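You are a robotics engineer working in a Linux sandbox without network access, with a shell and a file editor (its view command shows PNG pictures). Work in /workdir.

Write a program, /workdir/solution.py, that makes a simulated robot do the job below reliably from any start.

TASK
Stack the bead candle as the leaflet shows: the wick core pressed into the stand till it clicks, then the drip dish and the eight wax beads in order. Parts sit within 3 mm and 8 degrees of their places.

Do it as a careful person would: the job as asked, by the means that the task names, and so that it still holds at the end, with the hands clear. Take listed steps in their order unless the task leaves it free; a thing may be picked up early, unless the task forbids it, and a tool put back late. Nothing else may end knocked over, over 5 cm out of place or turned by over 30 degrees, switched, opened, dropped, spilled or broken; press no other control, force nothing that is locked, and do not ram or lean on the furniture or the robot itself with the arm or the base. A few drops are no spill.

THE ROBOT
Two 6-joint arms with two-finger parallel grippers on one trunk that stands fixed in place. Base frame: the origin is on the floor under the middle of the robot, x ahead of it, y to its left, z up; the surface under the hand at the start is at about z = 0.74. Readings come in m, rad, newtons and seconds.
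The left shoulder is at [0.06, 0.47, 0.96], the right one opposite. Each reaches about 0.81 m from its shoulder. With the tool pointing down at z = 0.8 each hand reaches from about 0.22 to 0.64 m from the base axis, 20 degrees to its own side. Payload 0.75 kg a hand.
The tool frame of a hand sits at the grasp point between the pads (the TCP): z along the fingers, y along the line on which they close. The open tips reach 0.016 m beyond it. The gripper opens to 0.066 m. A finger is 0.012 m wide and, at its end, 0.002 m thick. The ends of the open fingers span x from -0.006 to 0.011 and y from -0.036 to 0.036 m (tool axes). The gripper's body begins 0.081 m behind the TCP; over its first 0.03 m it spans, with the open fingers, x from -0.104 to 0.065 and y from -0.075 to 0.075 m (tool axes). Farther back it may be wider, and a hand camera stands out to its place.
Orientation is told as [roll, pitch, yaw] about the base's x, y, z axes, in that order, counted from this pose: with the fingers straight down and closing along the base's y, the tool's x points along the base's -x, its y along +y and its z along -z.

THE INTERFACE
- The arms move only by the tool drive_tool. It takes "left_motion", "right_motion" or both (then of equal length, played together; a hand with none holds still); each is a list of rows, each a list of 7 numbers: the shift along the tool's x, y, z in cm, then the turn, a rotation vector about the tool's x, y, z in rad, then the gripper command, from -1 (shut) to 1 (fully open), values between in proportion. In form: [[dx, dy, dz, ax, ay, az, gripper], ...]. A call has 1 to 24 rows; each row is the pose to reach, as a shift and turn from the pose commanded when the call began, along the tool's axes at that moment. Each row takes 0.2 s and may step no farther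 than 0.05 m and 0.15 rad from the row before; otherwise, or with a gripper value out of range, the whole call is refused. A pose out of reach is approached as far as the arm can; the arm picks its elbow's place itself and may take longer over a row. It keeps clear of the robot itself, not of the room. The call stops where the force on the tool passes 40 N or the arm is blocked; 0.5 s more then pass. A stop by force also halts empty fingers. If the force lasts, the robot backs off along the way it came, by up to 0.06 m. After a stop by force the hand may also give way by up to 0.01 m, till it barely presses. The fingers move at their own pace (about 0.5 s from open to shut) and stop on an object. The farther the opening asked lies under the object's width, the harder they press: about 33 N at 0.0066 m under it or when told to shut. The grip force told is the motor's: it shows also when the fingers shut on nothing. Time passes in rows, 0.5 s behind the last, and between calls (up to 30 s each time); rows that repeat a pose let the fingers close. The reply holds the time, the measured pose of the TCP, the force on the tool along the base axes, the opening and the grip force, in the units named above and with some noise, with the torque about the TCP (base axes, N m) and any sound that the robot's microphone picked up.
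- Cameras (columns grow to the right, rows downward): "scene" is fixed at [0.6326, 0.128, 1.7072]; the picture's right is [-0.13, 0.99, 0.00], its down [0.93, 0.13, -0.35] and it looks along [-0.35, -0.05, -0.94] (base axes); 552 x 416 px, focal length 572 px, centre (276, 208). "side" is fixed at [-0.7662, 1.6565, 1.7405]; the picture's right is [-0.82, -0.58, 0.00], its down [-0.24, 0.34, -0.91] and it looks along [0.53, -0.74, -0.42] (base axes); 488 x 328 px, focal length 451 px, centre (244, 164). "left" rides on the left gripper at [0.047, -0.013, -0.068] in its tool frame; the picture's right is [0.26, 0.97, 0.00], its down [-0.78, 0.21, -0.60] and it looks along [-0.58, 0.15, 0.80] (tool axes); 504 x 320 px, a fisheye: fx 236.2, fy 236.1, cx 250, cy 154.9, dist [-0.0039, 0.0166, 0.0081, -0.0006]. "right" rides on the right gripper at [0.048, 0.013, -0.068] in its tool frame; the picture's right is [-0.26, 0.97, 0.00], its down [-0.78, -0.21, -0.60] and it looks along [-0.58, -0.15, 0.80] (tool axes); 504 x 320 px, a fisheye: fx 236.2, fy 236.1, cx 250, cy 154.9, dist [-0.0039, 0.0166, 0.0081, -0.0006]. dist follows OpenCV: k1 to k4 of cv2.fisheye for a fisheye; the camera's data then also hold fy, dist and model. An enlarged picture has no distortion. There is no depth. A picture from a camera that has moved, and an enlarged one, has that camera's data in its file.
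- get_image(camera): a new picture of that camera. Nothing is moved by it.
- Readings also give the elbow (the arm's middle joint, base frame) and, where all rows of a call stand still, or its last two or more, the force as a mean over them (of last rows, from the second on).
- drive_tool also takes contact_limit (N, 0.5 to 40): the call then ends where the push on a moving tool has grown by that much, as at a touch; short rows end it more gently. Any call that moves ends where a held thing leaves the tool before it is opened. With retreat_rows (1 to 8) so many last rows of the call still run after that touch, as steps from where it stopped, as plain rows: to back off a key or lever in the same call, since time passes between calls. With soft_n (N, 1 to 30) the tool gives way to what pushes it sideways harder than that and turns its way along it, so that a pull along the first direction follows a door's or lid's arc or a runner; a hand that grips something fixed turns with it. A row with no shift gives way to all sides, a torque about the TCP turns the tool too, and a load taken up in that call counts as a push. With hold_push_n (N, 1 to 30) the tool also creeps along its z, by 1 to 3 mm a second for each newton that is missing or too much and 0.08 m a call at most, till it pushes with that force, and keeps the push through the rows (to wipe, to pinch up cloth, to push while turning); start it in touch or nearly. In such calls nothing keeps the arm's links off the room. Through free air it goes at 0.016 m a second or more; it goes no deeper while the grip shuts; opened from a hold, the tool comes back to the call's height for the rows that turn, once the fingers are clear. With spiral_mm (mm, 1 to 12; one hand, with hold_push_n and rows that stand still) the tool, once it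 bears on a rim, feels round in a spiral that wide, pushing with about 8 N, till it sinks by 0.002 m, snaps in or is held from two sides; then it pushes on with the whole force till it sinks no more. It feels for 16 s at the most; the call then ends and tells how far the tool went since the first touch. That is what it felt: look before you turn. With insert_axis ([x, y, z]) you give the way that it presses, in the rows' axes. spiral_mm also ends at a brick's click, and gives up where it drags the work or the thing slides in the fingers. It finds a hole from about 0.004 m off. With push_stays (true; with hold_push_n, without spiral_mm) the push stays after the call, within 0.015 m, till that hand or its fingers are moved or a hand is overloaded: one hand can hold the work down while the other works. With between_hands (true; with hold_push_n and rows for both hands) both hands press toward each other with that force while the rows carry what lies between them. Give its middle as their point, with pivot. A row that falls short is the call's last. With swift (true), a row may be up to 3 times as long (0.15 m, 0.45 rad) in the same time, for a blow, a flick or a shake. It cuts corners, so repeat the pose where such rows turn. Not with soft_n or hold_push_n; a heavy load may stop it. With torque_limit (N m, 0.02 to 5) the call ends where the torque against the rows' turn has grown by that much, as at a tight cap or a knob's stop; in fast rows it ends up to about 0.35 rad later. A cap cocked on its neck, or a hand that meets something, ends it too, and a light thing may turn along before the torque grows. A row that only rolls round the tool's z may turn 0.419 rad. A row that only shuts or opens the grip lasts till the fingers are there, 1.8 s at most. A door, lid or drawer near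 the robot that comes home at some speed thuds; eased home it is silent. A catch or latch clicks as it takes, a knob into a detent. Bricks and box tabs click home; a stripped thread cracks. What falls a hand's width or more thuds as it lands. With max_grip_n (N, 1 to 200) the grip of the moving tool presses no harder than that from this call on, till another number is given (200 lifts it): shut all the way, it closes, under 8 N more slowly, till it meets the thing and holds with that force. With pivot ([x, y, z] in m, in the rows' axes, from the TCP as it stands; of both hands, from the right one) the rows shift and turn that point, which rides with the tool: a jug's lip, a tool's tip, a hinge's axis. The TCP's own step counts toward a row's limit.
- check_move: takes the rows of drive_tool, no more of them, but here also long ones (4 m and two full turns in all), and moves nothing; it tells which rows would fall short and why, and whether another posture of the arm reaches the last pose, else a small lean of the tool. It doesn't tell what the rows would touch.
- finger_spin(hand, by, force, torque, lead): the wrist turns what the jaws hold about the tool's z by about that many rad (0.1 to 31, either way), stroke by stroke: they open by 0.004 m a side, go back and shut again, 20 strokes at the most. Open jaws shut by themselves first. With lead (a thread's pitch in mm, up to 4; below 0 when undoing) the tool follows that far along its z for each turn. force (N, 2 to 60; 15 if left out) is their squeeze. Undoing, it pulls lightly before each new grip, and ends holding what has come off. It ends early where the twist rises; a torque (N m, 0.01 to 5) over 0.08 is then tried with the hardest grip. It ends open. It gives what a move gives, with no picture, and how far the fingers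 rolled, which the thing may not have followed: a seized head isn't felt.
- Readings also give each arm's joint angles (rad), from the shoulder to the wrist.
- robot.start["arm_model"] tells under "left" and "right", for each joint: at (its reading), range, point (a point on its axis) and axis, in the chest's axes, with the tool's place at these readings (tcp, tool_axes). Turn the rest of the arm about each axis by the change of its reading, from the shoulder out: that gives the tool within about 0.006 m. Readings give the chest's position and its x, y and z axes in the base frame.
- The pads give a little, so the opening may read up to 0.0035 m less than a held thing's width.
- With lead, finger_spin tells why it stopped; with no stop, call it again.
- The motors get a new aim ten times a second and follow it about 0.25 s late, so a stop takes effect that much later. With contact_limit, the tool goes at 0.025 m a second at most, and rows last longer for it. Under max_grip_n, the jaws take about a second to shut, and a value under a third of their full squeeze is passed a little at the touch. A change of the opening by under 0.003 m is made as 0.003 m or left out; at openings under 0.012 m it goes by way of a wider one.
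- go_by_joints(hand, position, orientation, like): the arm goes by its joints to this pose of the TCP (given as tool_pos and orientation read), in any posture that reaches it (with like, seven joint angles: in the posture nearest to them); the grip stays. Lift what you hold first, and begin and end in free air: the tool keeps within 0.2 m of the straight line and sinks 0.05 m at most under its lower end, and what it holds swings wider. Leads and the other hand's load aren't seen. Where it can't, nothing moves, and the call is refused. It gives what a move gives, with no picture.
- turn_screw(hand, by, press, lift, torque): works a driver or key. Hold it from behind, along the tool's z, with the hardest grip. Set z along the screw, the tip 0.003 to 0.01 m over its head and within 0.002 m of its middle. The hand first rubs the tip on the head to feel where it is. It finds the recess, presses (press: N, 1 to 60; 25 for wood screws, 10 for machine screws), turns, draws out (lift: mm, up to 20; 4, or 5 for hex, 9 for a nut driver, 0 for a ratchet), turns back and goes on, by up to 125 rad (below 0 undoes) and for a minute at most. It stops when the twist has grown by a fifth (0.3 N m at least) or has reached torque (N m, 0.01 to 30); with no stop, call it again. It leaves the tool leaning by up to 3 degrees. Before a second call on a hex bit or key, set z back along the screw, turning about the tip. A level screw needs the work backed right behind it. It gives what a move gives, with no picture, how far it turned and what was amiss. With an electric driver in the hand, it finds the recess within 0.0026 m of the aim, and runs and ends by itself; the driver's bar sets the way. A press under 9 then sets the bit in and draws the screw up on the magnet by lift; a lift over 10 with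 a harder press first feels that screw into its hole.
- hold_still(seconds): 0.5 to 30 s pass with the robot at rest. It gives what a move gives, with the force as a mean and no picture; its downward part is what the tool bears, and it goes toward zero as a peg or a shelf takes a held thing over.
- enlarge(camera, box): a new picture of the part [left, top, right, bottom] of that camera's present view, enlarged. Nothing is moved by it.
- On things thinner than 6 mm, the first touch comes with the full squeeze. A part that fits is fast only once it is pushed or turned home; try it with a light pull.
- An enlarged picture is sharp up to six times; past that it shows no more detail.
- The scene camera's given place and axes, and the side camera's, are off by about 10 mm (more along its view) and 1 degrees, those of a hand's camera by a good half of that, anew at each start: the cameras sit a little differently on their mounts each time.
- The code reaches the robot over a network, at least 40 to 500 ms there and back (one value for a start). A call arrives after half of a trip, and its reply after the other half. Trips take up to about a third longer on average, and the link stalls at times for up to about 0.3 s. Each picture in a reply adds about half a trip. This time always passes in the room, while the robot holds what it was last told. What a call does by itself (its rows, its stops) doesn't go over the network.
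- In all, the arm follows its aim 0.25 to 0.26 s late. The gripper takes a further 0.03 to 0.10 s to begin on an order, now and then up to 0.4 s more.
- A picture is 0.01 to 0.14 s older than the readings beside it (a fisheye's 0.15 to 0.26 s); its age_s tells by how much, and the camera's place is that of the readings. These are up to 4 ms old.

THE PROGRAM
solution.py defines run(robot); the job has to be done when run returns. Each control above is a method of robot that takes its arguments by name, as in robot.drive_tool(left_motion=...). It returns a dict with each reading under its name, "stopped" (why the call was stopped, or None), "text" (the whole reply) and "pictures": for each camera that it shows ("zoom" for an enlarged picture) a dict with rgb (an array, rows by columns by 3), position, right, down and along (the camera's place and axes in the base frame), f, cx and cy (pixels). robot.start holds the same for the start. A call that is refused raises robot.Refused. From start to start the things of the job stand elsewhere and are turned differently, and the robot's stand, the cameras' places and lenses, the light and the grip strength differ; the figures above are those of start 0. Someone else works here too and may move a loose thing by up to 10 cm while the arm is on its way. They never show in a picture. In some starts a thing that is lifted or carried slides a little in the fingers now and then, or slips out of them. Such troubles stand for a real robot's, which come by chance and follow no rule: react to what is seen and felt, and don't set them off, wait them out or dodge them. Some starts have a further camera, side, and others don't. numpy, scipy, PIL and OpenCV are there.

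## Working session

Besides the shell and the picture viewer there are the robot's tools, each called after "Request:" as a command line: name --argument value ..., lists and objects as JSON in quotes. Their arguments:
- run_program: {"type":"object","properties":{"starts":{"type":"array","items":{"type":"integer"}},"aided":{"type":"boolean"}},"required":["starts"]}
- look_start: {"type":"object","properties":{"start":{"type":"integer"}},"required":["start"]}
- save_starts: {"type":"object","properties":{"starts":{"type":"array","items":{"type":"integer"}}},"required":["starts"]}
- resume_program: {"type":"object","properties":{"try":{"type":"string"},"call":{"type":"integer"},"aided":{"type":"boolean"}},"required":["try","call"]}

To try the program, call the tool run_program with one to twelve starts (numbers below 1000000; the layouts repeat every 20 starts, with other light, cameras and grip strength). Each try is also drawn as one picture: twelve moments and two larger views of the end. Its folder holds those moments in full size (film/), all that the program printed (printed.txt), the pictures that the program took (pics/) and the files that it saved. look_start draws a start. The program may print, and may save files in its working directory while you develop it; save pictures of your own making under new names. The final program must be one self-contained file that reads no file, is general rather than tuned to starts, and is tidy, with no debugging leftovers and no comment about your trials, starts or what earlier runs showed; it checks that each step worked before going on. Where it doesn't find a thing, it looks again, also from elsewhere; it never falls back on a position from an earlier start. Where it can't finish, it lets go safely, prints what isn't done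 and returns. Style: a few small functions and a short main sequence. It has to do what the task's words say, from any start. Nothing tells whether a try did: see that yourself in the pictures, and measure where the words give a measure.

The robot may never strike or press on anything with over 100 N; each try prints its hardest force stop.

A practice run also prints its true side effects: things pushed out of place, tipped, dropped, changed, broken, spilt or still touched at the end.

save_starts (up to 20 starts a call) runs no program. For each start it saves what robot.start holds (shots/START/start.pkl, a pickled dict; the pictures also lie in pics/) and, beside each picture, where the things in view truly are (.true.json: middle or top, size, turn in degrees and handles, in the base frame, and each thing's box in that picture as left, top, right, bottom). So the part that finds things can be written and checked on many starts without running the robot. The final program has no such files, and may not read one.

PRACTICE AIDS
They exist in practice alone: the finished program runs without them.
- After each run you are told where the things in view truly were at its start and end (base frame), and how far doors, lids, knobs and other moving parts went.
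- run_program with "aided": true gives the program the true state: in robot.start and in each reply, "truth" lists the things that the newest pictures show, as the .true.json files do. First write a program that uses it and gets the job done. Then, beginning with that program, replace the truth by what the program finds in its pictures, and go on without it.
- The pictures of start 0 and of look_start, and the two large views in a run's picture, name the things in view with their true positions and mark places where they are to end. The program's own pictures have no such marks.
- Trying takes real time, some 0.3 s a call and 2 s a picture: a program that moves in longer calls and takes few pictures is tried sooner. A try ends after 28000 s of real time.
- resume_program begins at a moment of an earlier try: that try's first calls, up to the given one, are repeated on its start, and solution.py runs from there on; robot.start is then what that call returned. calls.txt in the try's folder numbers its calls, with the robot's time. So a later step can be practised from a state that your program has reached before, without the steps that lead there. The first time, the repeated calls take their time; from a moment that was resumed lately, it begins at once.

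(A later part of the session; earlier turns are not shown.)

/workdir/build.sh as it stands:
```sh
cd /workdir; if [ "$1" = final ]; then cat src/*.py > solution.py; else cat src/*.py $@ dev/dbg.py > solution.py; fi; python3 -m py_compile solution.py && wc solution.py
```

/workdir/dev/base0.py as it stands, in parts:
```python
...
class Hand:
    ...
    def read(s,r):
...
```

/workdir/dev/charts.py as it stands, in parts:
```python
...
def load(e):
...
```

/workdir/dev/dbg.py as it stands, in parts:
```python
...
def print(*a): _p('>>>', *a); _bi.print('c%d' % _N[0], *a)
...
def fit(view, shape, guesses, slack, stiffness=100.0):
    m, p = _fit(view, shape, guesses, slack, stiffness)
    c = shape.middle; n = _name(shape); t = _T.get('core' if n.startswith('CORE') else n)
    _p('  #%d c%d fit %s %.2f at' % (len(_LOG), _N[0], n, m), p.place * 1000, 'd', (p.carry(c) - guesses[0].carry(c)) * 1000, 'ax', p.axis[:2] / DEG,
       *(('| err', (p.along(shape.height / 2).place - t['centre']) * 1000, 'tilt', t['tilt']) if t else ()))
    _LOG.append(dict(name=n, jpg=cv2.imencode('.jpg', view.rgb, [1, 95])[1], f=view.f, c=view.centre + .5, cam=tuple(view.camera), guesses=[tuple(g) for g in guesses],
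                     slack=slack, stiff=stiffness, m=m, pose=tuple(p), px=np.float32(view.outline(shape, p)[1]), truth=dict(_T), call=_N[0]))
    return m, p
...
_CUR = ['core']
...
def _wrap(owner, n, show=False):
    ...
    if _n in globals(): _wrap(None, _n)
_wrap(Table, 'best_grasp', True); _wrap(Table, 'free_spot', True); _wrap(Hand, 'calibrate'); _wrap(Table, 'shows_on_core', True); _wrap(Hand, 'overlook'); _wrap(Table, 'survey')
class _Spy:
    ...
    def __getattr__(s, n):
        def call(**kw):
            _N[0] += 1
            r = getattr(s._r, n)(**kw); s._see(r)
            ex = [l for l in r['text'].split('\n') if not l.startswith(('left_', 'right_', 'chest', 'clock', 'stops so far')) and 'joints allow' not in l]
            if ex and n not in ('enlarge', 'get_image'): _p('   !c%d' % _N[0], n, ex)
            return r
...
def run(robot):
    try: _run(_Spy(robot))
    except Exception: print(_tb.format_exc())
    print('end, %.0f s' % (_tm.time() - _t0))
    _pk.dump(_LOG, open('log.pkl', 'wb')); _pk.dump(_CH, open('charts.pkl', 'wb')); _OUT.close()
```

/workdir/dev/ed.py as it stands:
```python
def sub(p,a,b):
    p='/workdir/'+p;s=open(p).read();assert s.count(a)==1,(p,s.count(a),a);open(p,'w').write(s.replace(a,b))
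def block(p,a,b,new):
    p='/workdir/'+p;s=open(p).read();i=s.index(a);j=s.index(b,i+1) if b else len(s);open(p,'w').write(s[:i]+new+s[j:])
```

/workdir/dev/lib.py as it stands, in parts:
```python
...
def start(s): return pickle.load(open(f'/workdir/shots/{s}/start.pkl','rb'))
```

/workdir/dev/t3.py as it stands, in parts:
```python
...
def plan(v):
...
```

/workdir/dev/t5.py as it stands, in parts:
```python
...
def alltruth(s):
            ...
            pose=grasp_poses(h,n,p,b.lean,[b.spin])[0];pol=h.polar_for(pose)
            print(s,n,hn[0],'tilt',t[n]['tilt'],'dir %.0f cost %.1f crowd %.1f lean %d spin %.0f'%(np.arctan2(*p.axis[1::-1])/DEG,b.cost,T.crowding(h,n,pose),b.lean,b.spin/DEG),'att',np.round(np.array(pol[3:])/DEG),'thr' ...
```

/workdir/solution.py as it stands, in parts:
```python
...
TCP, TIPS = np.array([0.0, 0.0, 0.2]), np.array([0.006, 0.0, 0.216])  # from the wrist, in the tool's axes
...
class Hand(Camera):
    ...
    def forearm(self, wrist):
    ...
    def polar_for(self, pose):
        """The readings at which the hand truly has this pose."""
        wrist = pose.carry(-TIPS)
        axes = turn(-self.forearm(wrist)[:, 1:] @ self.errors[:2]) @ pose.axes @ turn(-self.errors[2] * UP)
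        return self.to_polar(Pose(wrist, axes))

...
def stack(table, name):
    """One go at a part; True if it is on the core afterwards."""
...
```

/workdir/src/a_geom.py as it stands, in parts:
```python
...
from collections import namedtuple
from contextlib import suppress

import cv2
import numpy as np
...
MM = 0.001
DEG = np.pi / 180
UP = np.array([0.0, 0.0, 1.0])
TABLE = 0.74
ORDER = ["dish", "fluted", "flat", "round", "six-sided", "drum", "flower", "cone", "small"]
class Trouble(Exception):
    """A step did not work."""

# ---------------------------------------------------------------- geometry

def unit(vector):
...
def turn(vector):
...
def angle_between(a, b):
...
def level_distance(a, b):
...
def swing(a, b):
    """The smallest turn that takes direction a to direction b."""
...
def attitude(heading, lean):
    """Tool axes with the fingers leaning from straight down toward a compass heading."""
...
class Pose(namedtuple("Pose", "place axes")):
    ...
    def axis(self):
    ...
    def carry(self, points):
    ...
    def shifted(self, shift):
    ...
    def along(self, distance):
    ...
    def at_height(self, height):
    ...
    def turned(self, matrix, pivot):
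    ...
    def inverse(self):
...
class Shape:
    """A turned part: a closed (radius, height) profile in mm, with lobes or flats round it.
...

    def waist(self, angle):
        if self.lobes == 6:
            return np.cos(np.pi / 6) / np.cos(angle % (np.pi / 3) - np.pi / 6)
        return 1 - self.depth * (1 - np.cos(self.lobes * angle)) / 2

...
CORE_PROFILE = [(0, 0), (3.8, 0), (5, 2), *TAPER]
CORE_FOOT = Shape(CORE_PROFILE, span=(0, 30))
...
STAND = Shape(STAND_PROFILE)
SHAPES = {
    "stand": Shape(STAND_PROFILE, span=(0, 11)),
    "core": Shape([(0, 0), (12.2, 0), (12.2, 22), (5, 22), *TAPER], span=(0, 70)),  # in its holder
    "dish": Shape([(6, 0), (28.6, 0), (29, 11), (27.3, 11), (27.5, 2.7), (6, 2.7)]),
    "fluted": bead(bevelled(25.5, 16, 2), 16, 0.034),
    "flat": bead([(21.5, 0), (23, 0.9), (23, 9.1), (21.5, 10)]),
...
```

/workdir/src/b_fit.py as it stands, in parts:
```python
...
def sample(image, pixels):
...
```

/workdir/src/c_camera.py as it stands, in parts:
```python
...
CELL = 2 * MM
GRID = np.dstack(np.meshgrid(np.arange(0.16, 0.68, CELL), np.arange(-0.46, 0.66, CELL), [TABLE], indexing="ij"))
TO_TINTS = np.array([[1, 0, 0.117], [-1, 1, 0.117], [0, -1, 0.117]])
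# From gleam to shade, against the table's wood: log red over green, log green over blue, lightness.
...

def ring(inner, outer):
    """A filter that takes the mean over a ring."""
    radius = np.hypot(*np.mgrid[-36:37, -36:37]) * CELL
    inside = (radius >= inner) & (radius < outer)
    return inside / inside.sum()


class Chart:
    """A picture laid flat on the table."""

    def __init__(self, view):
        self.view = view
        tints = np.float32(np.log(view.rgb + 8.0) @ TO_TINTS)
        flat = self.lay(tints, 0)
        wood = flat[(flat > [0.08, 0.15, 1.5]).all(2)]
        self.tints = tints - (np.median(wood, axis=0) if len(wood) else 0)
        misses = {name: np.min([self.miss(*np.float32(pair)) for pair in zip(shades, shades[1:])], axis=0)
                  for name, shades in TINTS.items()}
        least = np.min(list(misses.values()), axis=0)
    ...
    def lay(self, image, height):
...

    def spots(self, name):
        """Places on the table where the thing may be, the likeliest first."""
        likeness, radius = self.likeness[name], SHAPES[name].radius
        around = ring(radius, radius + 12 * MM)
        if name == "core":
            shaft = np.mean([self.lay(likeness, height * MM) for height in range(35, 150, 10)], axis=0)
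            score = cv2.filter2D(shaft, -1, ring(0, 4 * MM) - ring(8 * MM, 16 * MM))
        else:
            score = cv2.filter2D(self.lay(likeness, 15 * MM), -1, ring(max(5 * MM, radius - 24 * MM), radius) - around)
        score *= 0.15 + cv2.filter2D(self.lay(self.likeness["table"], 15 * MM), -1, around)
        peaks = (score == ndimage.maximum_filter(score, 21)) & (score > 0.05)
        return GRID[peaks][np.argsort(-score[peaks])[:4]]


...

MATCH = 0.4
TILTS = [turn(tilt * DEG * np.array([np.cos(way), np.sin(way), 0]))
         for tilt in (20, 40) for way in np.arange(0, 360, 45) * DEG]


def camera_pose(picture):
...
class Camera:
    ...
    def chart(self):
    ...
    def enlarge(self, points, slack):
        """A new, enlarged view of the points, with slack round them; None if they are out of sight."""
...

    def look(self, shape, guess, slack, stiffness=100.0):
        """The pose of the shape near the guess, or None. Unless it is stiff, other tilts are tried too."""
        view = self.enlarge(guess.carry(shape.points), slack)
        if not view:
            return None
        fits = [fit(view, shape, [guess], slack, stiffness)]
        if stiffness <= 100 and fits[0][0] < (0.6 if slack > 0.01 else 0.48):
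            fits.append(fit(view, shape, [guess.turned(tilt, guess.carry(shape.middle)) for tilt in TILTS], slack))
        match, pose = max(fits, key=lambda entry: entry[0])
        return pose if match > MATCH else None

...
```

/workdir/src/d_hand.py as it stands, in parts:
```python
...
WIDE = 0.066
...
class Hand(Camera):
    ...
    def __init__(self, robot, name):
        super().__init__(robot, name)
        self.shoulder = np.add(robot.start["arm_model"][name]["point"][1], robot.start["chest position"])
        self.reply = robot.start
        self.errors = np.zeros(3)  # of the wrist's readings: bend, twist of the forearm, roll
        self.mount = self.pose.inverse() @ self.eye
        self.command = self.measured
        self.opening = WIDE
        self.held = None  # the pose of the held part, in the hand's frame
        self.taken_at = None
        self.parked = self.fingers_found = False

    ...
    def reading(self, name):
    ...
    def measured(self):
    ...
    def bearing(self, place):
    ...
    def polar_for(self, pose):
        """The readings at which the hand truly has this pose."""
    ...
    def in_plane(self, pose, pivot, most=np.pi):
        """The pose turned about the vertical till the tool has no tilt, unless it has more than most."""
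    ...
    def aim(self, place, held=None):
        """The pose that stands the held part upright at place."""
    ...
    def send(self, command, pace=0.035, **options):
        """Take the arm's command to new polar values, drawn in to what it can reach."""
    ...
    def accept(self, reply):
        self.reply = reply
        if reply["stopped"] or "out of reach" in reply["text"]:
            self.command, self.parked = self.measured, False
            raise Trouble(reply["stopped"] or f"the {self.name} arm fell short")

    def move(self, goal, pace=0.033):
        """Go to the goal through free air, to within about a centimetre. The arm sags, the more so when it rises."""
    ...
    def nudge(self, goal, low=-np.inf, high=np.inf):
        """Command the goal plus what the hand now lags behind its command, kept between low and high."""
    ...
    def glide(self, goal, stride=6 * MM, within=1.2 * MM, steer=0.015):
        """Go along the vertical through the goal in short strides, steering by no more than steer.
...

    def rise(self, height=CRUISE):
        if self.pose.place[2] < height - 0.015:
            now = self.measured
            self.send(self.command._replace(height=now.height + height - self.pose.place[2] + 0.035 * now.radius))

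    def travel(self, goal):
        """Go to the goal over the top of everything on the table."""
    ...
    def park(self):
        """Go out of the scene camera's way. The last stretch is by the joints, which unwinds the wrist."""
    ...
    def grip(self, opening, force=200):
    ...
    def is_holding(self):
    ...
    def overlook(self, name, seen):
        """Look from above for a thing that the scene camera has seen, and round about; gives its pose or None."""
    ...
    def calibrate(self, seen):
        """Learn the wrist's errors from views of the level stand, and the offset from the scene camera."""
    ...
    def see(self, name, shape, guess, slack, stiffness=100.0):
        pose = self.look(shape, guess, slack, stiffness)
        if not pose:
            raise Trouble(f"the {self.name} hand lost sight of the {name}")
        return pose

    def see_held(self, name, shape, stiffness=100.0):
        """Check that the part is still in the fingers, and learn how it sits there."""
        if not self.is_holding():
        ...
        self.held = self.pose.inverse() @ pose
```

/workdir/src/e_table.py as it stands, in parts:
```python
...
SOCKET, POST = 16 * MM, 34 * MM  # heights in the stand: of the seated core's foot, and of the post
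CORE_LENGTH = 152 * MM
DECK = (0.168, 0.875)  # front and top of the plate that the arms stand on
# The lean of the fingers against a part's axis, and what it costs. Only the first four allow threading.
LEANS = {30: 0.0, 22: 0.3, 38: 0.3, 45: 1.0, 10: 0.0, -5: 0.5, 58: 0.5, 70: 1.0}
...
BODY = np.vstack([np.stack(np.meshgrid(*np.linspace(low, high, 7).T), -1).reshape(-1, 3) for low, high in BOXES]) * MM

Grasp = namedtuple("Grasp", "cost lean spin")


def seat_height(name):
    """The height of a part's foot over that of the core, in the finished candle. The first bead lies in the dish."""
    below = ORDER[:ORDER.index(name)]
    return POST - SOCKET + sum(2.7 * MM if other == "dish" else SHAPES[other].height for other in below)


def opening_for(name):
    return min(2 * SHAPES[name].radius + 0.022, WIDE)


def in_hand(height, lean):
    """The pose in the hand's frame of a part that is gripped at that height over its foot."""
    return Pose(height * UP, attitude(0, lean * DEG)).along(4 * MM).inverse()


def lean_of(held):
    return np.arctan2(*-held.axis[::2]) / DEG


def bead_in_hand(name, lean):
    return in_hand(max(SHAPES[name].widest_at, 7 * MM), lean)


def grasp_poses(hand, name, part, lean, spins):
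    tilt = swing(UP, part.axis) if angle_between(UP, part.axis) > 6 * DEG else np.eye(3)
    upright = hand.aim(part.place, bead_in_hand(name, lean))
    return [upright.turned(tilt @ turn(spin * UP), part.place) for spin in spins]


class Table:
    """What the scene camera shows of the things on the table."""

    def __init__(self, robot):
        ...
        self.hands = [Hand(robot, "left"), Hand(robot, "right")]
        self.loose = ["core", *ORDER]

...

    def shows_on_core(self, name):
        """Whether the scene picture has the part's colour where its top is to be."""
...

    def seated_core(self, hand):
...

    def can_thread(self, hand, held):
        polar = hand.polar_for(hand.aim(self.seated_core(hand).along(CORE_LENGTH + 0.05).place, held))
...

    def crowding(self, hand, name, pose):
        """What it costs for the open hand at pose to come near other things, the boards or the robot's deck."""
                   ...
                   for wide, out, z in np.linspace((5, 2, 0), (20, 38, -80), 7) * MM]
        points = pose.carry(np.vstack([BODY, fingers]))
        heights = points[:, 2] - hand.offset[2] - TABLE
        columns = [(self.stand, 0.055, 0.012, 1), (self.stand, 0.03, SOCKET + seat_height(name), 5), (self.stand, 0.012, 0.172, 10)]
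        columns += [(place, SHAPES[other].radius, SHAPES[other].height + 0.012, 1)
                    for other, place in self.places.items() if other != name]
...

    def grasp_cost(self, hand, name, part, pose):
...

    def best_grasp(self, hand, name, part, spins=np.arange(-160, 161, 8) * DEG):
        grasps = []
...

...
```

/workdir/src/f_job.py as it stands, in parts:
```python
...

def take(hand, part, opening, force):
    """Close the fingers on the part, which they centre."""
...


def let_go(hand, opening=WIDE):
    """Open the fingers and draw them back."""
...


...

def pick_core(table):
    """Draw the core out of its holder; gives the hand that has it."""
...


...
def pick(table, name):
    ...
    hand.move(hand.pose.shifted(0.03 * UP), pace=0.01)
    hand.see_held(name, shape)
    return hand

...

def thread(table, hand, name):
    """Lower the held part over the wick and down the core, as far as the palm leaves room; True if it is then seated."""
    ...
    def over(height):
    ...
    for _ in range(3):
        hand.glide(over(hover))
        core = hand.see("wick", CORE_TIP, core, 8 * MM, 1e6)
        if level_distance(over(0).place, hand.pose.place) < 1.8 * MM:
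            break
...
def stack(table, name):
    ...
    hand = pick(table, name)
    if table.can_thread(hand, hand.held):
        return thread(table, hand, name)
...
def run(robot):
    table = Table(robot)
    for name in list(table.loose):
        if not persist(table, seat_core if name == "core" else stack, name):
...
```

```bash
cd /workdir && cp -r src src_v2 && python3 - <<'EOF'
exec(open('dev/ed.py').read())
A='src/a_geom.py';C='src/c_camera.py';H='src/d_hand.py';J='src/f_job.py';T='src/e_table.py'
sub(A,'''  # in its holder
''','''  # in its holder
    "fallen core": Shape(CORE_PROFILE),
''')
block(C,"def ring","class Chart",'''def ring(inner, outer):
    """A filter that takes the mean over a ring."""
    inside = (abs(PATCH) >= inner) & (abs(PATCH) < outer)
    return inside / inside.sum()


def strip(heading, aside):
    """A filter that takes the mean over a strip as long as the core."""
    inside = abs((PATCH * np.exp(-1j * heading)).imag - aside) < 4 * MM
    return inside / inside.sum()


def lying(place, heading):
    """The pose of a core that lies with its middle at place."""
    return Pose(place, attitude(heading, 90 * DEG)).along(-CORE_LENGTH / 2)


''')
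sub(C,"TO_TINTS =","PATCH = np.dstack(np.mgrid[-36:37, -36:37]) @ [CELL, 1j * CELL]\nTO_TINTS =")
sub(T,"CORE_LENGTH = 152 * MM\n","")
sub(A,"TAPER = ","CORE_LENGTH = 152 * MM\nTAPER = ")
block(C,"    def spots","# ------",'''    def guesses(self, name):
        """Poses on the table that the thing may have, the likeliest first."""
        likeness, radius = self.likeness[name.split()[-1]], SHAPES[name].radius
        flat, around = self.lay(likeness, 15 * MM), ring(radius, radius + 12 * MM)
        if name == "fallen core":
            headings = np.arange(0, 180, 4) * DEG
            strips = ([cv2.filter2D(flat, -1, strip(heading, aside)) for aside in (0, -0.012, 0.012)] for heading in headings)
            ridges = np.dstack([middle - np.maximum(*sides) for middle, *sides in strips])
            return [lying(GRID[cell], headings[ridges[cell].argmax()]) for cell in self.peaks(ridges.max(2), around)]
        if name == "core":
            shaft = np.mean([self.lay(likeness, height * MM) for height in range(35, 150, 10)], axis=0)
            score = cv2.filter2D(shaft, -1, ring(0, 4 * MM) - ring(8 * MM, 16 * MM))
        else:
            score = cv2.filter2D(flat, -1, ring(max(5 * MM, radius - 24 * MM), radius) - around)
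        return [Pose(GRID[cell], np.eye(3)) for cell in self.peaks(score, around)]

    def peaks(self, score, around):
        """The cells with the best scores, of those that have bare table around them."""
        score = score * (0.15 + cv2.filter2D(self.lay(self.likeness["table"], 15 * MM), -1, around))
        peaks = (score == ndimage.maximum_filter(score, 21)) & (score > 0.05)
        return sorted(zip(*peaks.nonzero()), key=lambda cell: -score[cell])[:4]


''')
sub(C,'''for way in np.arange(0, 360, 45) * DEG]
''','''for way in np.arange(0, 360, 45) * DEG]
SWIVELS = [turn((about + by) * DEG * UP) for about in (0, 180) for by in range(-6, 7, 2)]
''')
block(C,"    def look","",'''    def look(self, shape, guess, slack, stiffness=100.0, turns=()):
        """The pose of the shape near the guess, or None. The guess is also tried in the given turns."""
        view = self.enlarge(guess.carry(shape.points), slack)
        if not view:
            return None
        others = [guess.turned(matrix, guess.carry(shape.middle)) for matrix in turns]
        fits = [fit(view, shape, guesses, slack, stiffness) for guesses in ([guess], others) if guesses]
        match, pose = max(fits, key=lambda entry: entry[0])
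        return pose if match > MATCH + 0.08 * bool(turns) else None

    def find_near(self, name, guess):
        """The pose of a thing on the table near the guess, or None. What only looks like it fits at a wrong distance."""
        shape = SHAPES[name]
        guess = guess.at_height(TABLE + (name != "stand") * 7 * MM + self.offset[2])
        if name in ORDER:
            pose = self.look(shape, guess, 0.025, turns=TILTS)
        else:
            pose = self.look(shape, guess, 0.025, 1e4, SWIVELS if name == "fallen core" else ())
        if not pose:
            return None
        ray = pose.carry(shape.middle) - self.eye.place
        stretch = (guess.carry(shape.middle) - pose.carry(shape.middle))[2] / ray[2]
        if abs(stretch) > 0.08:
            return None
        return pose.shifted(ray * stretch) if self.name == "scene" else pose

    def find(self, name, chart):
        """The pose of a thing anywhere on the chart, or None."""
        return next(filter(None, (self.find_near(name, guess) for guess in chart.guesses(name))), None)


''')
sub(H,'''        pose = self.look(shape, guess, slack, stiffness)
        if not pose:
''','''        pose = self.look(shape, guess, slack, stiffness)
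        if not pose:
            pose = self.look(shape, guess, 2 * slack, stiffness, TILTS if stiffness <= 100 else ())
        if not pose:
''')
EOF
python3 - <<'EOF'
import pickle,glob,numpy as np
# when did the tilt search matter in close looks, and what are the match levels
from collections import defaultdict
D=defaultdict(list)
for r in sorted(glob.glob('/workdir/runs/011*/log.pkl')):
    L=pickle.load(open(r,'rb'))
    for a,b in zip(L,L[1:]+[None]):
        if len(a['guesses'])>1: continue
        m=a['m'];two=b and len(b['guesses'])>1
        if two and b['m']>max(m,.4):
            ang=np.degrees(np.arccos(min(1,a['pose'][1][:,2]@b['pose'][1][:,2])))
            if ang>4 and a['slack']!=.025:print(r[14:25],a['call'],a['name'],a['slack'],'%.2f %.2f %.0f'%(m,b['m'],ang))
        if two:m=max(m,b['m'])
        if m>.33:D[a['name'],'scene' if a['cam'][0][2]>1.5 else 'far' if a['slack']==.025 else 'near'].append(m)
for k in sorted(D):print(k,len(D[k]),np.round(np.sort(D[k])[:4],2),np.round(np.median(D[k]),2))
EOF
```

```text
('CORE_FOOT', 'near') 15 [0.5  0.52 0.52 0.52] 0.56
('CORE_TIP', 'far') 36 [0.51 0.51 0.54 0.54] 0.57
('CORE_TIP', 'near') 39 [0.49 0.51 0.52 0.53] 0.58
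('Fingers', 'near') 12 [0.78 0.79 0.8  0.8 ] 0.82
('STAND', 'near') 61 [0.6  0.61 0.62 0.62] 0.65
('cone', 'far') 4 [0.64 0.64 0.65 0.66] 0.65
('cone', 'near') 24 [0.53 0.54 0.56 0.57] 0.65
('cone', 'scene') 4 [0.76 0.78 0.8  0.8 ] 0.79
('core', 'far') 19 [0.39 0.39 0.39 0.39] 0.58
('core', 'near') 12 [0.6  0.6  0.62 0.62] 0.65
('core', 'scene') 6 [0.59 0.59 0.61 0.61] 0.61
('dish', 'far') 18 [0.33 0.34 0.35 0.35] 0.49
('dish', 'near') 28 [0.46 0.47 0.48 0.48] 0.56
('dish', 'scene') 5 [0.6  0.62 0.63 0.65] 0.63
('drum', 'far') 5 [0.64 0.66 0.66 0.69] 0.66
('drum', 'near') 28 [0.55 0.56 0.57 0.59] 0.66
('drum', 'scene') 5 [0.63 0.74 0.74 0.74] 0.74
('flat', 'far') 4 [0.59 0.59 0.6  0.61] 0.6
('flat', 'near') 24 [0.49 0.5  0.5  0.52] 0.58
('flat', 'scene') 4 [0.58 0.63 0.69 0.75] 0.66
('flower', 'far') 4 [0.69 0.7  0.71 0.73] 0.7
('flower', 'near') 24 [0.56 0.56 0.59 0.6 ] 0.69
('flower', 'scene') 4 [0.67 0.68 0.71 0.75] 0.69
('fluted', 'far') 4 [0.66 0.66 0.68 0.69] 0.67
('fluted', 'near') 24 [0.5  0.51 0.52 0.56] 0.67
('fluted', 'scene') 4 [0.77 0.79 0.8  0.81] 0.8
('round', 'far') 4 [0.69 0.7  0.72 0.76] 0.71
('round', 'near') 24 [0.53 0.55 0.55 0.55] 0.6
('round', 'scene') 4 [0.64 0.7  0.71 0.73] 0.7
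('six-sided', 'far') 5 [0.66 0.66 0.68 0.74] 0.68
('six-sided', 'near') 28 [0.58 0.59 0.61 0.66] 0.71
('six-sided', 'scene') 5 [0.61 0.64 0.65 0.72] 0.65
('small', 'far') 6 [0.64 0.65 0.67 0.75] 0.71
('small', 'near') 32 [0.49 0.56 0.56 0.59] 0.66
('small', 'scene') 6 [0.62 0.64 0.66 0.77] 0.71
('stand', 'far') 26 [0.63 0.67 0.68 0.68] 0.71
('stand', 'near') 6 [0.71 0.73 0.74 0.74] 0.74
('stand', 'scene') 61 [0.64 0.65 0.67 0.67] 0.8
```

```bash
cd /workdir && python3 - <<'EOF'
exec(open('dev/ed.py').read())
A='src/a_geom.py';C='src/c_camera.py';H='src/d_hand.py';J='src/f_job.py';T='src/e_table.py'
sub(C,"MATCH = 0.4\n","FAIR, SURE = 0.4, 0.48  # matches: enough for a thing that is known to be there, and for one that is sought\n")
block(C,"    def look","        if not pose:",'''    def look(self, shape, guess, slack, stiffness=100.0, turns=(), sought=False):
        """The pose of the shape near the guess, or None. In doubt, the guess is also tried in the given turns."""
        view = self.enlarge(guess.carry(shape.points), slack)
        if not view:
            return None
        fits = [fit(view, shape, [guess], slack, stiffness)]
        if turns and (sought or fits[0][0] < SURE):
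            fits.append(fit(view, shape, [guess.turned(by, guess.carry(shape.middle)) for by in turns], slack, stiffness))
        match, pose = max(fits, key=lambda entry: entry[0])
        return pose if match > (SURE if sought else FAIR) else None

    def find_near(self, name, guess):
        """The pose of a thing on the table near the guess, or None. What only looks like it fits at a wrong distance."""
        shape, turns = SHAPES[name], TILTS if name in ORDER else SWIVELS if name == "fallen core" else ()
        guess = guess.shifted((TABLE + (name != "stand") * 7 * MM + self.offset[2] - shape.lowest(guess)) * UP)
        pose = self.look(shape, guess, 0.025, 100.0 if name in ORDER else 1e4, turns, sought=True)
''')
sub(C,"stretch = (guess.carry(shape.middle) - pose.carry(shape.middle))[2] / ray[2]","stretch = (shape.lowest(guess) - shape.lowest(pose)) / ray[2]")
sub(A,"    def waist(self","""    def lowest(self, pose):
        return pose.carry(self.points)[:, 2].min()

    def waist(self""")
sub(H,'''        pose = self.look(shape, guess, slack, stiffness)
        if not pose:
            pose = self.look(shape, guess, 2 * slack, stiffness, TILTS if stiffness <= 100 else ())
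''','''        turns = TILTS if stiffness <= 100 else ()
        pose = self.look(shape, guess, slack, stiffness, turns) or self.look(shape, guess, 2 * slack, stiffness, turns)
''')
sub(H,'''        self.reply = reply
        if''','''        self.reply = reply
        self.clicked |= "snap" in reply["text"] or "click" in reply["text"]
        if''')
sub(H,"self.parked = self.fingers_found = False","self.parked = self.fingers_found = self.clicked = False")
sub(H,"    def rise(self",'''    def push(self, goal, force):
        """Push down along the vertical through the goal till it clicks or the force is reached, then ease off."""
        lag, back = np.subtract(self.command, self.measured), unit((self.shoulder - goal.place) * [1, 1, 0])
        for _ in range(24):
            felt = self.reading("contact_force")[2]
            if self.clicked or felt > force or self.pose.place[2] < goal.place[2] - 8 * MM:
                break
            yielding = 0.1 * MM * felt * back
            self.nudge(goal.at_height(self.pose.place[2] - 5 * MM).shifted(yielding))
        self.send(self.measured._replace(tilt=0) + lag * [1, 1, 0.5, 0.5, 0, 1])

    def rise(self''')

block(T,"# The lean of the","# Boxes",'''# Leans of the fingers against a part's axis, and what they cost. Past the first four, it has to be taken anew.
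BEAD_LEANS = {30: 0.0, 22: 0.3, 38: 0.3, 45: 1.0, 10: 0.0, -5: 0.5, 58: 0.5, 70: 1.0}
CORE_LEANS = {47: 0.0, 40: 0.3, 58: 0.5, 67: 1.0, 90: 1.0, -90: 1.0}
''')
block(T,"def seat_height","class Table",'''def seat_height(name):
    """The height of a part's foot over that of the core, in the finished candle. The first bead lies in the dish."""
    below = ORDER[:ORDER.index(name)]
    return POST - SOCKET + sum(2.7 * MM if other == "dish" else SHAPES[other].height for other in below)


def opening_for(name):
    return min(2 * SHAPES[name].radius + 0.022, WIDE)


def in_hand(name, lean):
    """The pose of a part in the hand's frame, when the fingers lean by that much against its axis."""
    height = max(SHAPES[name].widest_at, 7 * MM) if name in ORDER else 38 * MM
    return Pose(height * UP, attitude(0, lean * DEG)).along(4 * MM).inverse()


def lean_of(held):
    return np.arctan2(*-held.axis[::2]) / DEG


def grasp_poses(hand, name, part, lean, spins):
    tilt = swing(UP, part.axis) if angle_between(UP, part.axis) > 6 * DEG else np.eye(3)
    upright = hand.aim(part.place, in_hand(name, lean))
    return [upright.turned(tilt @ turn(spin * UP), part.place) for spin in spins]


''')
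block(T,"        self.loose = [","    def shows_on_core",'''        self.undone = ["core", *ORDER]

    def survey(self):
        for hand in self.hands:
            hand.park()
        self.chart = self.scene.chart()
        self.places = {name: guess.place for name in ORDER if name in self.undone for guess in self.chart.guesses(name)[:1]}
        self.stand = self.locate("stand")[1].at_height(TABLE).place

    def locate(self, *names):
        """The name and pose of the first of these things that is found. The hands seek what the scene camera misses."""
        for name in names:
            if pose := self.scene.find(name, self.chart):
                return name, pose
        for hand, across, name in product(self.hands, (0.0, 0.45, 0.9), names):
            pose = hand.overlook(name, Pose(np.array([0.42, across * hand.shoulder[1], TABLE]), np.eye(3)))
            hand.park()
            if pose:
                return name, pose.shifted(-hand.offset)
        raise Trouble(f"the {names[0]} is nowhere to be seen")

''')
block(T,"    def can_thread","    def crowding",'''    def can_deliver(self, hand, name, held):
        """Whether the hand, holding the part like this, can put it in its place."""
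        (least, most), height = ((17, 52), CORE_LENGTH + 0.05) if name in ORDER else ((30, 75), 0.03)
        polar = hand.polar_for(hand.aim(self.seated_core(hand).along(height).place, held))
        return least < lean_of(held) < most and hand.stretch(polar) < (0.992 if hand.held else 0.975)

''')
block(T,"        columns = [(self.stand","        columns += [(place",'''        columns = [(self.stand, 0.055, 0.012, 1), (self.stand, 0.015, POST, 1)]
        if name in ORDER:
            columns += [(self.stand, 0.03, SOCKET + seat_height(name), 5), (self.stand, 0.012, 0.172, 10)]
''')
block(T,"    def best_grasp","",'''    def best_grasp(self, hand, name, part, spins=np.arange(-176, 180, 8) * DEG):
        grasps = []
        for lean, cost in (BEAD_LEANS if name in ORDER else CORE_LEANS).items():
            cost += 3 * (not self.can_deliver(hand, name, in_hand(name, lean)))
            grasps += [Grasp(cost + self.grasp_cost(hand, name, part, pose), lean, spin)
                       for spin, pose in zip(spins, grasp_poses(hand, name, part, lean, spins))]
        return min(grasps)

    def roughness(self, name):
        """For each cell of the table, how much the picture changes within the part's reach. Other parts count too."""
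        tints = cv2.GaussianBlur(self.chart.lay(self.chart.tints, 0), (0, 0), 2) @ [1, 1, -1]
        rough = cv2.morphologyEx(tints, cv2.MORPH_GRADIENT, np.uint8(ring(0, SHAPES[name].radius + 0.018) > 0))
        for other, place in [("stand", self.stand), *self.places.items()]:
            rough += (other != name) * (level_distance(GRID, place) < SHAPES[name].radius + SHAPES[other].radius + 0.02)
        return rough

    def resting_pose(self, hand, name):
        """The pose in which the hand lays its part on a free place, from where either hand can take it well."""
        shape, rough, lean = SHAPES[name], self.roughness(name), lean_of(hand.held)
        lean, rolls = (np.clip(lean, -15, 50), [0]) if name in ORDER else (max(abs(lean) - 90, -25), np.arange(-2, 3) * 1.2)
        spots, plans = GRID[::8, ::8].reshape(-1, 3), [(30, None)]
        for spot, roll in product(spots[(abs(spots - self.stand) < [0.08, 0.45, 1]).all(1)], rolls):
            pose = Pose(spot, attitude(hand.bearing(spot) + roll, lean * DEG))
            pose = hand.in_plane(pose.shifted(-pose.axes @ hand.held.carry(shape.middle)), spot)
            pose = pose.shifted((TABLE - shape.lowest(pose @ hand.held)) * UP)
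            part = pose @ hand.held
            cells = (part.carry(np.outer(np.linspace(0, shape.height, 8), UP)) - GRID[0, 0]) / CELL
            roughness = sample(rough, cells[None, :, 1::-1]).max()
            if roughness < (0.2 if name in ORDER else 0.5):
                part = Pose(spot, np.eye(3)) if name in ORDER else lying(spot, np.arctan2(*part.axis[1::-1]))
                cost = self.grasp_cost(hand, name, part, pose.shifted(hand.offset))
                plans.append((10 * roughness + cost + 2 * self.plain_cost(name, part), pose.shifted(hand.offset)))
        return min(plans, key=lambda plan: plan[0])[1]

    def plain_cost(self, name, part):
        """The cost of the best grasp with level fingers on a part that stands upright or lies."""
        heading = np.arctan2(*part.axis[1::-1])
        return min(self.best_grasp(hand, name, part.shifted(hand.offset),
                                   [0 if name in ORDER else heading - hand.bearing(part.place)]) for hand in self.hands).cost


''')
sub(A,"from contextlib import suppress\n","from contextlib import suppress\nfrom itertools import product\n")

block(J,"def take","def let_go","")
block(J,"def pick_core","def thread",'''def reach_round(table, hand, name, part):
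    """Bring the open fingers round a part, by sight; gives its pose."""
    shape, hand.opening = SHAPES[name], opening_for(name)
    clear, stiffness = (shape.height, 100.0) if name in ORDER else (0.012, 1e4)

    def grasp():
        return grasp_poses(hand, name, part, lean, [spin])[0]

    for _ in range(3):
        cost, lean, spin = table.best_grasp(hand, name, part)
        if cost > 40:
            raise Trouble(f"the {hand.name} hand cannot get at the {name}")
        hand.travel(grasp().along(-8 * MM - shape.height / 4).shifted((clear + 0.018) * UP))
        planned, part = part, hand.see(name, shape, part, 0.02, stiffness)
        if angle_between(planned.axis, part.axis) < 12 * DEG:
            break
    hand.glide(grasp().shifted((clear + 4 * MM) * UP), stride=8 * MM, within=2 * MM)
    part = hand.see(name, shape, part, 8 * MM, stiffness)
    for allowed in (3.5 * MM, 6 * MM):
        hand.glide(grasp(), within=2 * MM)
        part = hand.see(name, shape, part, 8 * MM, stiffness)
        if np.linalg.norm(grasp().place - hand.pose.place) < allowed:
            return part
    raise Trouble(f"the fingers did not get round the {name}")


def pick(table, *names):
    """Pick a part up with the hand that suits it best; gives that hand."""
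    name, seen = table.locate(*names)
    hand = min(table.hands, key=lambda hand: table.best_grasp(hand, name, seen.shifted(hand.offset)))
    part = hand.overlook(name, seen)
    if not part:
        raise Trouble(f"the {name} is not where it was")
    part = reach_round(table, hand, name, part)
    held = hand.pose.inverse() @ part
    hand.held, hand.taken_at = held.shifted([0, -held.place[1], 0]), hand.pose
    hand.grip(*((1.2 * SHAPES[name].radius, 20) if name in ORDER else (0, 200)))
    hand.glide(hand.pose.shifted(0.03 * UP), stride=0.012, within=0.01, steer=5 * MM)
    hand.see_held(name)
    return hand


def set_down(table, hand, name):
    """Lay the held part where it can be taken anew."""
    pose = table.resting_pose(hand, name)
    if not pose:
        raise Trouble(f"there is no room to set the {name} down")
    hand.travel(pose.shifted(0.04 * UP))
    hand.glide(pose.shifted(-0.01 * UP), within=0.01, steer=5 * MM)
    let_go(hand, opening_for(name))


def insert_core(table, hand):
    """Bring the core's foot over the stand's hole and push it in lightly; gives the stand's pose."""
    stand = table.seated_core(hand).along(-SOCKET)
    go = hand.move if angle_between((hand.pose @ hand.held).axis, UP) < 10 * DEG else hand.travel
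    go(hand.aim(stand.place + 0.07 * UP + 0.06 * unit((hand.shoulder - stand.place) * [1, 1, 0])))
    stand = hand.see("stand", SHAPES["stand"], stand, 0.1, 1e5)
    for _ in range(10):
        if level_distance(hand.pose.carry(hand.held.place), stand.place) > 0.015:
            hand.move(hand.aim(stand.place + (POST + 0.025) * UP))
        hand.glide(hand.aim(stand.place + (POST + 8 * MM) * UP))
        hand.see_held("core")
        stand = hand.look(STAND, stand, 0.012, 1e6) or hand.see("stand", SHAPES["stand"], stand, 0.11, 1e6)
        if level_distance(hand.pose.carry(hand.held.place), stand.place) < 2 * MM:
            with suppress(Trouble):
                hand.push(hand.aim(stand.place + POST * UP - 4 * MM * UP), 14)
            if hand.pose.carry(hand.held.place)[2] < stand.place[2] + POST - 8 * MM or not hand.is_holding():
                return stand
    raise Trouble("the core missed its hole")


def press_core(hand, stand):
    """Let the core drop into the hole and right itself, take it anew and press it home."""
    grasp = hand.aim(stand.place + SOCKET * UP, in_hand("core", lean_of(hand.held)))
    for _ in range(5):
        with suppress(Trouble):
            hand.grip(0.025)
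            hand.glide(grasp)
            hand.grip(0)
            if hand.is_holding():
                hand.push(hand.pose, 32)
        if hand.clicked or not hand.is_holding():
            break
    let_go(hand)
    if not hand.clicked:
        raise Trouble("the core did not click")


def seat_core(table, name):
    """One go at the core; True once it has clicked into the stand."""
    for hand in table.hands:
        hand.calibrate(Pose(table.stand, np.eye(3)))
        hand.park()
    hand = pick(table, "core", "fallen core")
    if table.can_deliver(hand, name, hand.held):
        press_core(hand, insert_core(table, hand))
        return True
    set_down(table, hand, "fallen core")
    return False


''')
sub(J,"hand.see_held(name, shape)","hand.see_held(name)")
sub(J,"table.can_thread(hand, hand.held)","table.can_deliver(hand, name, hand.held)")
sub(J,'''        hand.glide(over(hover))
''','''        hand.glide(over(hover))
        hand.see_held(name)
''')
s=open(J).read().replace("table.loose","table.undone");open(J,'w').write(s)
block(H,"    def see_held","",'''    def see_held(self, name):
        """Check that the part is still in the fingers, and learn how it sits there."""
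        if not self.is_holding():
            raise Trouble(f"the {name} is not in the fingers")
        shape, stiffness = (SHAPES[name], 100.0) if name in ORDER else (CORE_FOOT, 1e5)
        pose = self.see(name, shape, self.pose @ self.held, 0.01, stiffness)
        self.held = self.pose.inverse() @ pose


''')
EOF
sed -i 's/T.can_thread(h,bead_in_hand(n,b.lean))/T.can_deliver(h,n,in_hand(n,b.lean))/' dev/t5.py
cat > dev/t12.py <<'EOF'
import sys,time;sys.path[:0]=['dev','.']
from charts import *
from t5 import alltruth
rng=np.random.default_rng(0);res=[]
for s in (5,18,11,2,14,17):
    class R: start=start(s)
    T=Table(R);t=alltruth(s);T.stand=np.r_[t['stand']['centre'][:2],TABLE];T.chart=load(pickle.load(open(f'runs/011_start{s}/charts.pkl','rb'))[0])
    T.places={m:np.r_[t[m]['centre'][:2],TABLE] for m in ORDER if m in t};c=np.r_[t['core']['centre'][:2],.749]
    t0=time.time();print(s,[np.array(T.best_grasp(h,'core',Pose(c,np.eye(3)))) for h in T.hands],len(T.chart.guesses('fallen core')),time.time()-t0)
    for k in range(8):
        p=lying(c+(T.stand-c)*rng.uniform(0,.7)+np.r_[rng.normal(0,.04,2),.008],rng.uniform(0,6.28))
        g=[(T.best_grasp(h,'fallen core',p),h.name,h) for h in T.hands];b,hn,h=min(g,key=lambda e:e[0])
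        print('  %s %.1f/%d'%(hn[0],b.cost,b.lean),end='')
    h=T.hands[1];t0=time.time();h.held=in_hand('core',90);p=T.resting_pose(h,'fallen core');print('\n  rest',p and ((p@h.held).place,(p@h.held).axis),time.time()-t0)
    t0=time.time();h.held=in_hand('dish',30);p=T.resting_pose(h,'dish');print('  rest',p and ((p@h.held).place,(p@h.held).axis),time.time()-t0)
EOF
python3 dev/t12.py
```

```text
5 [array([ 0.42, 47.  ,  0.  ]), array([ 0.02, 47.  ,  0.  ])] 4 1.083695888519287
  l 2.5/58  l 7.8/67  r 14.2/58  l 7.2/58  l 17.8/-90  r 5.2/-90  r 3.5/67  r 10.0/58
  rest (array([ 0.33, -0.31,  0.74]), array([ 0.86,  0.51, -0.  ])) 8.510400533676147
  rest (array([ 0.35, -0.12,  0.74]), array([-0., -0.,  1.])) 1.6067092418670654
18 [array([   inf, -90.  ,  -3.07]), array([ 0.02, 47.  ,  0.  ])] 4 1.0729782581329346
  r 2.4/67  r 6.8/67  r 6.9/67  l 18.4/-90  r 2.6/67  r 9.7/90  r 6.3/67  r 7.8/-90
  rest (array([ 0.3 , -0.35,  0.74]), array([ 0.89,  0.45, -0.  ])) 19.037248611450195
  rest (array([ 0.42, -0.36,  0.74]), array([-0.,  0.,  1.])) 3.543266773223877
11 [array([ 1.22, 58.  ,  0.  ]), array([ 0., 47.,  0.])] 4 1.1590957641601562
  r 9.2/58  r 4.0/58  r 4.0/58  r 2.7/67  r 6.3/67  r 2.8/67  r 2.2/58  l 3.4/58
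  rest (array([ 0.27, -0.38,  0.74]), array([ 0.91,  0.4 , -0.  ])) 14.67253565788269
  rest (array([ 0.32, -0.19,  0.74]), array([-0., -0.,  1.])) 2.3447799682617188
2 [array([   inf, -90.  ,  -3.07]), array([ 0.01, 47.  ,  0.  ])] 4 1.1498911380767822
  r 4.7/58  r 2.7/58  r 3.2/67  r 8.7/90  r 5.6/90  r 2.5/58  r 7.8/90  r 14.5/-90
  rest (array([ 0.31, -0.43,  0.74]), array([ 0.98,  0.18, -0.  ])) 8.730197668075562
  rest (array([ 0.4 , -0.19,  0.74]), array([-0., -0.,  1.])) 1.3643078804016113
14 [array([ 0.76, 47.  ,  0.  ]), array([ 0.01, 47.  ,  0.  ])] 4 1.1549921035766602
  r 2.1/67  r 12.0/58  r 1.7/58  r 2.1/67  r 1.9/58  r 2.4/67  r 9.3/58  r 2.1/58
  rest (array([ 0.27, -0.34,  0.74]), array([ 0.85,  0.52, -0.  ])) 15.94129228591919
  rest (array([ 0.35, -0.04,  0.74]), array([0., 0., 1.])) 2.533276081085205
17 [array([ 0.77, 47.  ,  0.  ]), array([ 0.01, 47.  ,  0.  ])] 4 1.1083431243896484
  r 12.8/67  r 9.7/58  l 12.1/90  r 4.8/67  r 9.0/90  r 8.0/58  l 3.8/58  r 16.2/58
  rest (array([ 0.3 , -0.32,  0.74]), array([ 0.86,  0.52, -0.  ])) 11.392759084701538
  rest (array([ 0.35, -0.28,  0.74]), array([0., 0., 1.])) 2.2855327129364014
```

```bash
cd /workdir && python3 - <<'EOF'
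exec(open('dev/ed.py').read())
T='src/e_table.py'
sub(T,'''        points = pose.carry(np.vstack([BODY, fingers]))
''','''        wrist = pose.carry(-TIPS)
        points = np.vstack([pose.carry(np.vstack([BODY, fingers])), Pose(wrist, hand.forearm(wrist)).carry(FOREARM)])
''')
sub(T,'''
Grasp = namedtuple''','''FOREARM = np.array(list(product([40], (-25, 0, 25), range(-200, 1, 20)))) * MM  # its underside, from the wrist

Grasp = namedtuple''')
sub('dev/dbg.py',"n.startswith('CORE')","'core' in n.lower()")
sub('dev/dbg.py',"_wrap(Table, 'free_spot', True)","_wrap(Table, 'resting_pose'); _wrap(Hand, 'push')")
sub('dev/dbg.py',"            r = getattr(s._r, n)(**kw)","            if '_hook' in globals(): _hook(n, kw)\n            r = getattr(s._r, n)(**kw)")
EOF
cat > dev/drop.py <<'EOF'


import inspect as _in, random as _rd
_DROP = {'core': 1}
_STOP = 'dish'
def _hook(n, kw):
    if _CUR[0] == _STOP: raise RuntimeError('enough')
    rows = kw.get('left_motion') or kw.get('right_motion')
    if n == 'drive_tool' and _DROP.get(_CUR[0]) and len(rows) > 3 and any(f.function in ('thread', 'insert_core') for f in _in.stack(0)) and not any(f.function in ('rise', 'glide') for f in _in.stack(0)):
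        _DROP[_CUR[0]] -= 1
        for r in rows[_rd.randrange(0, len(rows) - 1):]: r[6] = min(1, r[6] + 1)
EOF
sh build.sh dev/drop.py; sed -i 's/except Exception: print(_tb.format_exc())/except RuntimeError as e: print(e)\n    except Exception: print(_tb.format_exc()[-700:])/' dev/dbg.py; sh build.sh dev/drop.py; python3 -m pyflakes solution.py 2>/dev/null | head
```

```text
 1146  6882 56385 solution.py
 1147  6887 56431 solution.py
```

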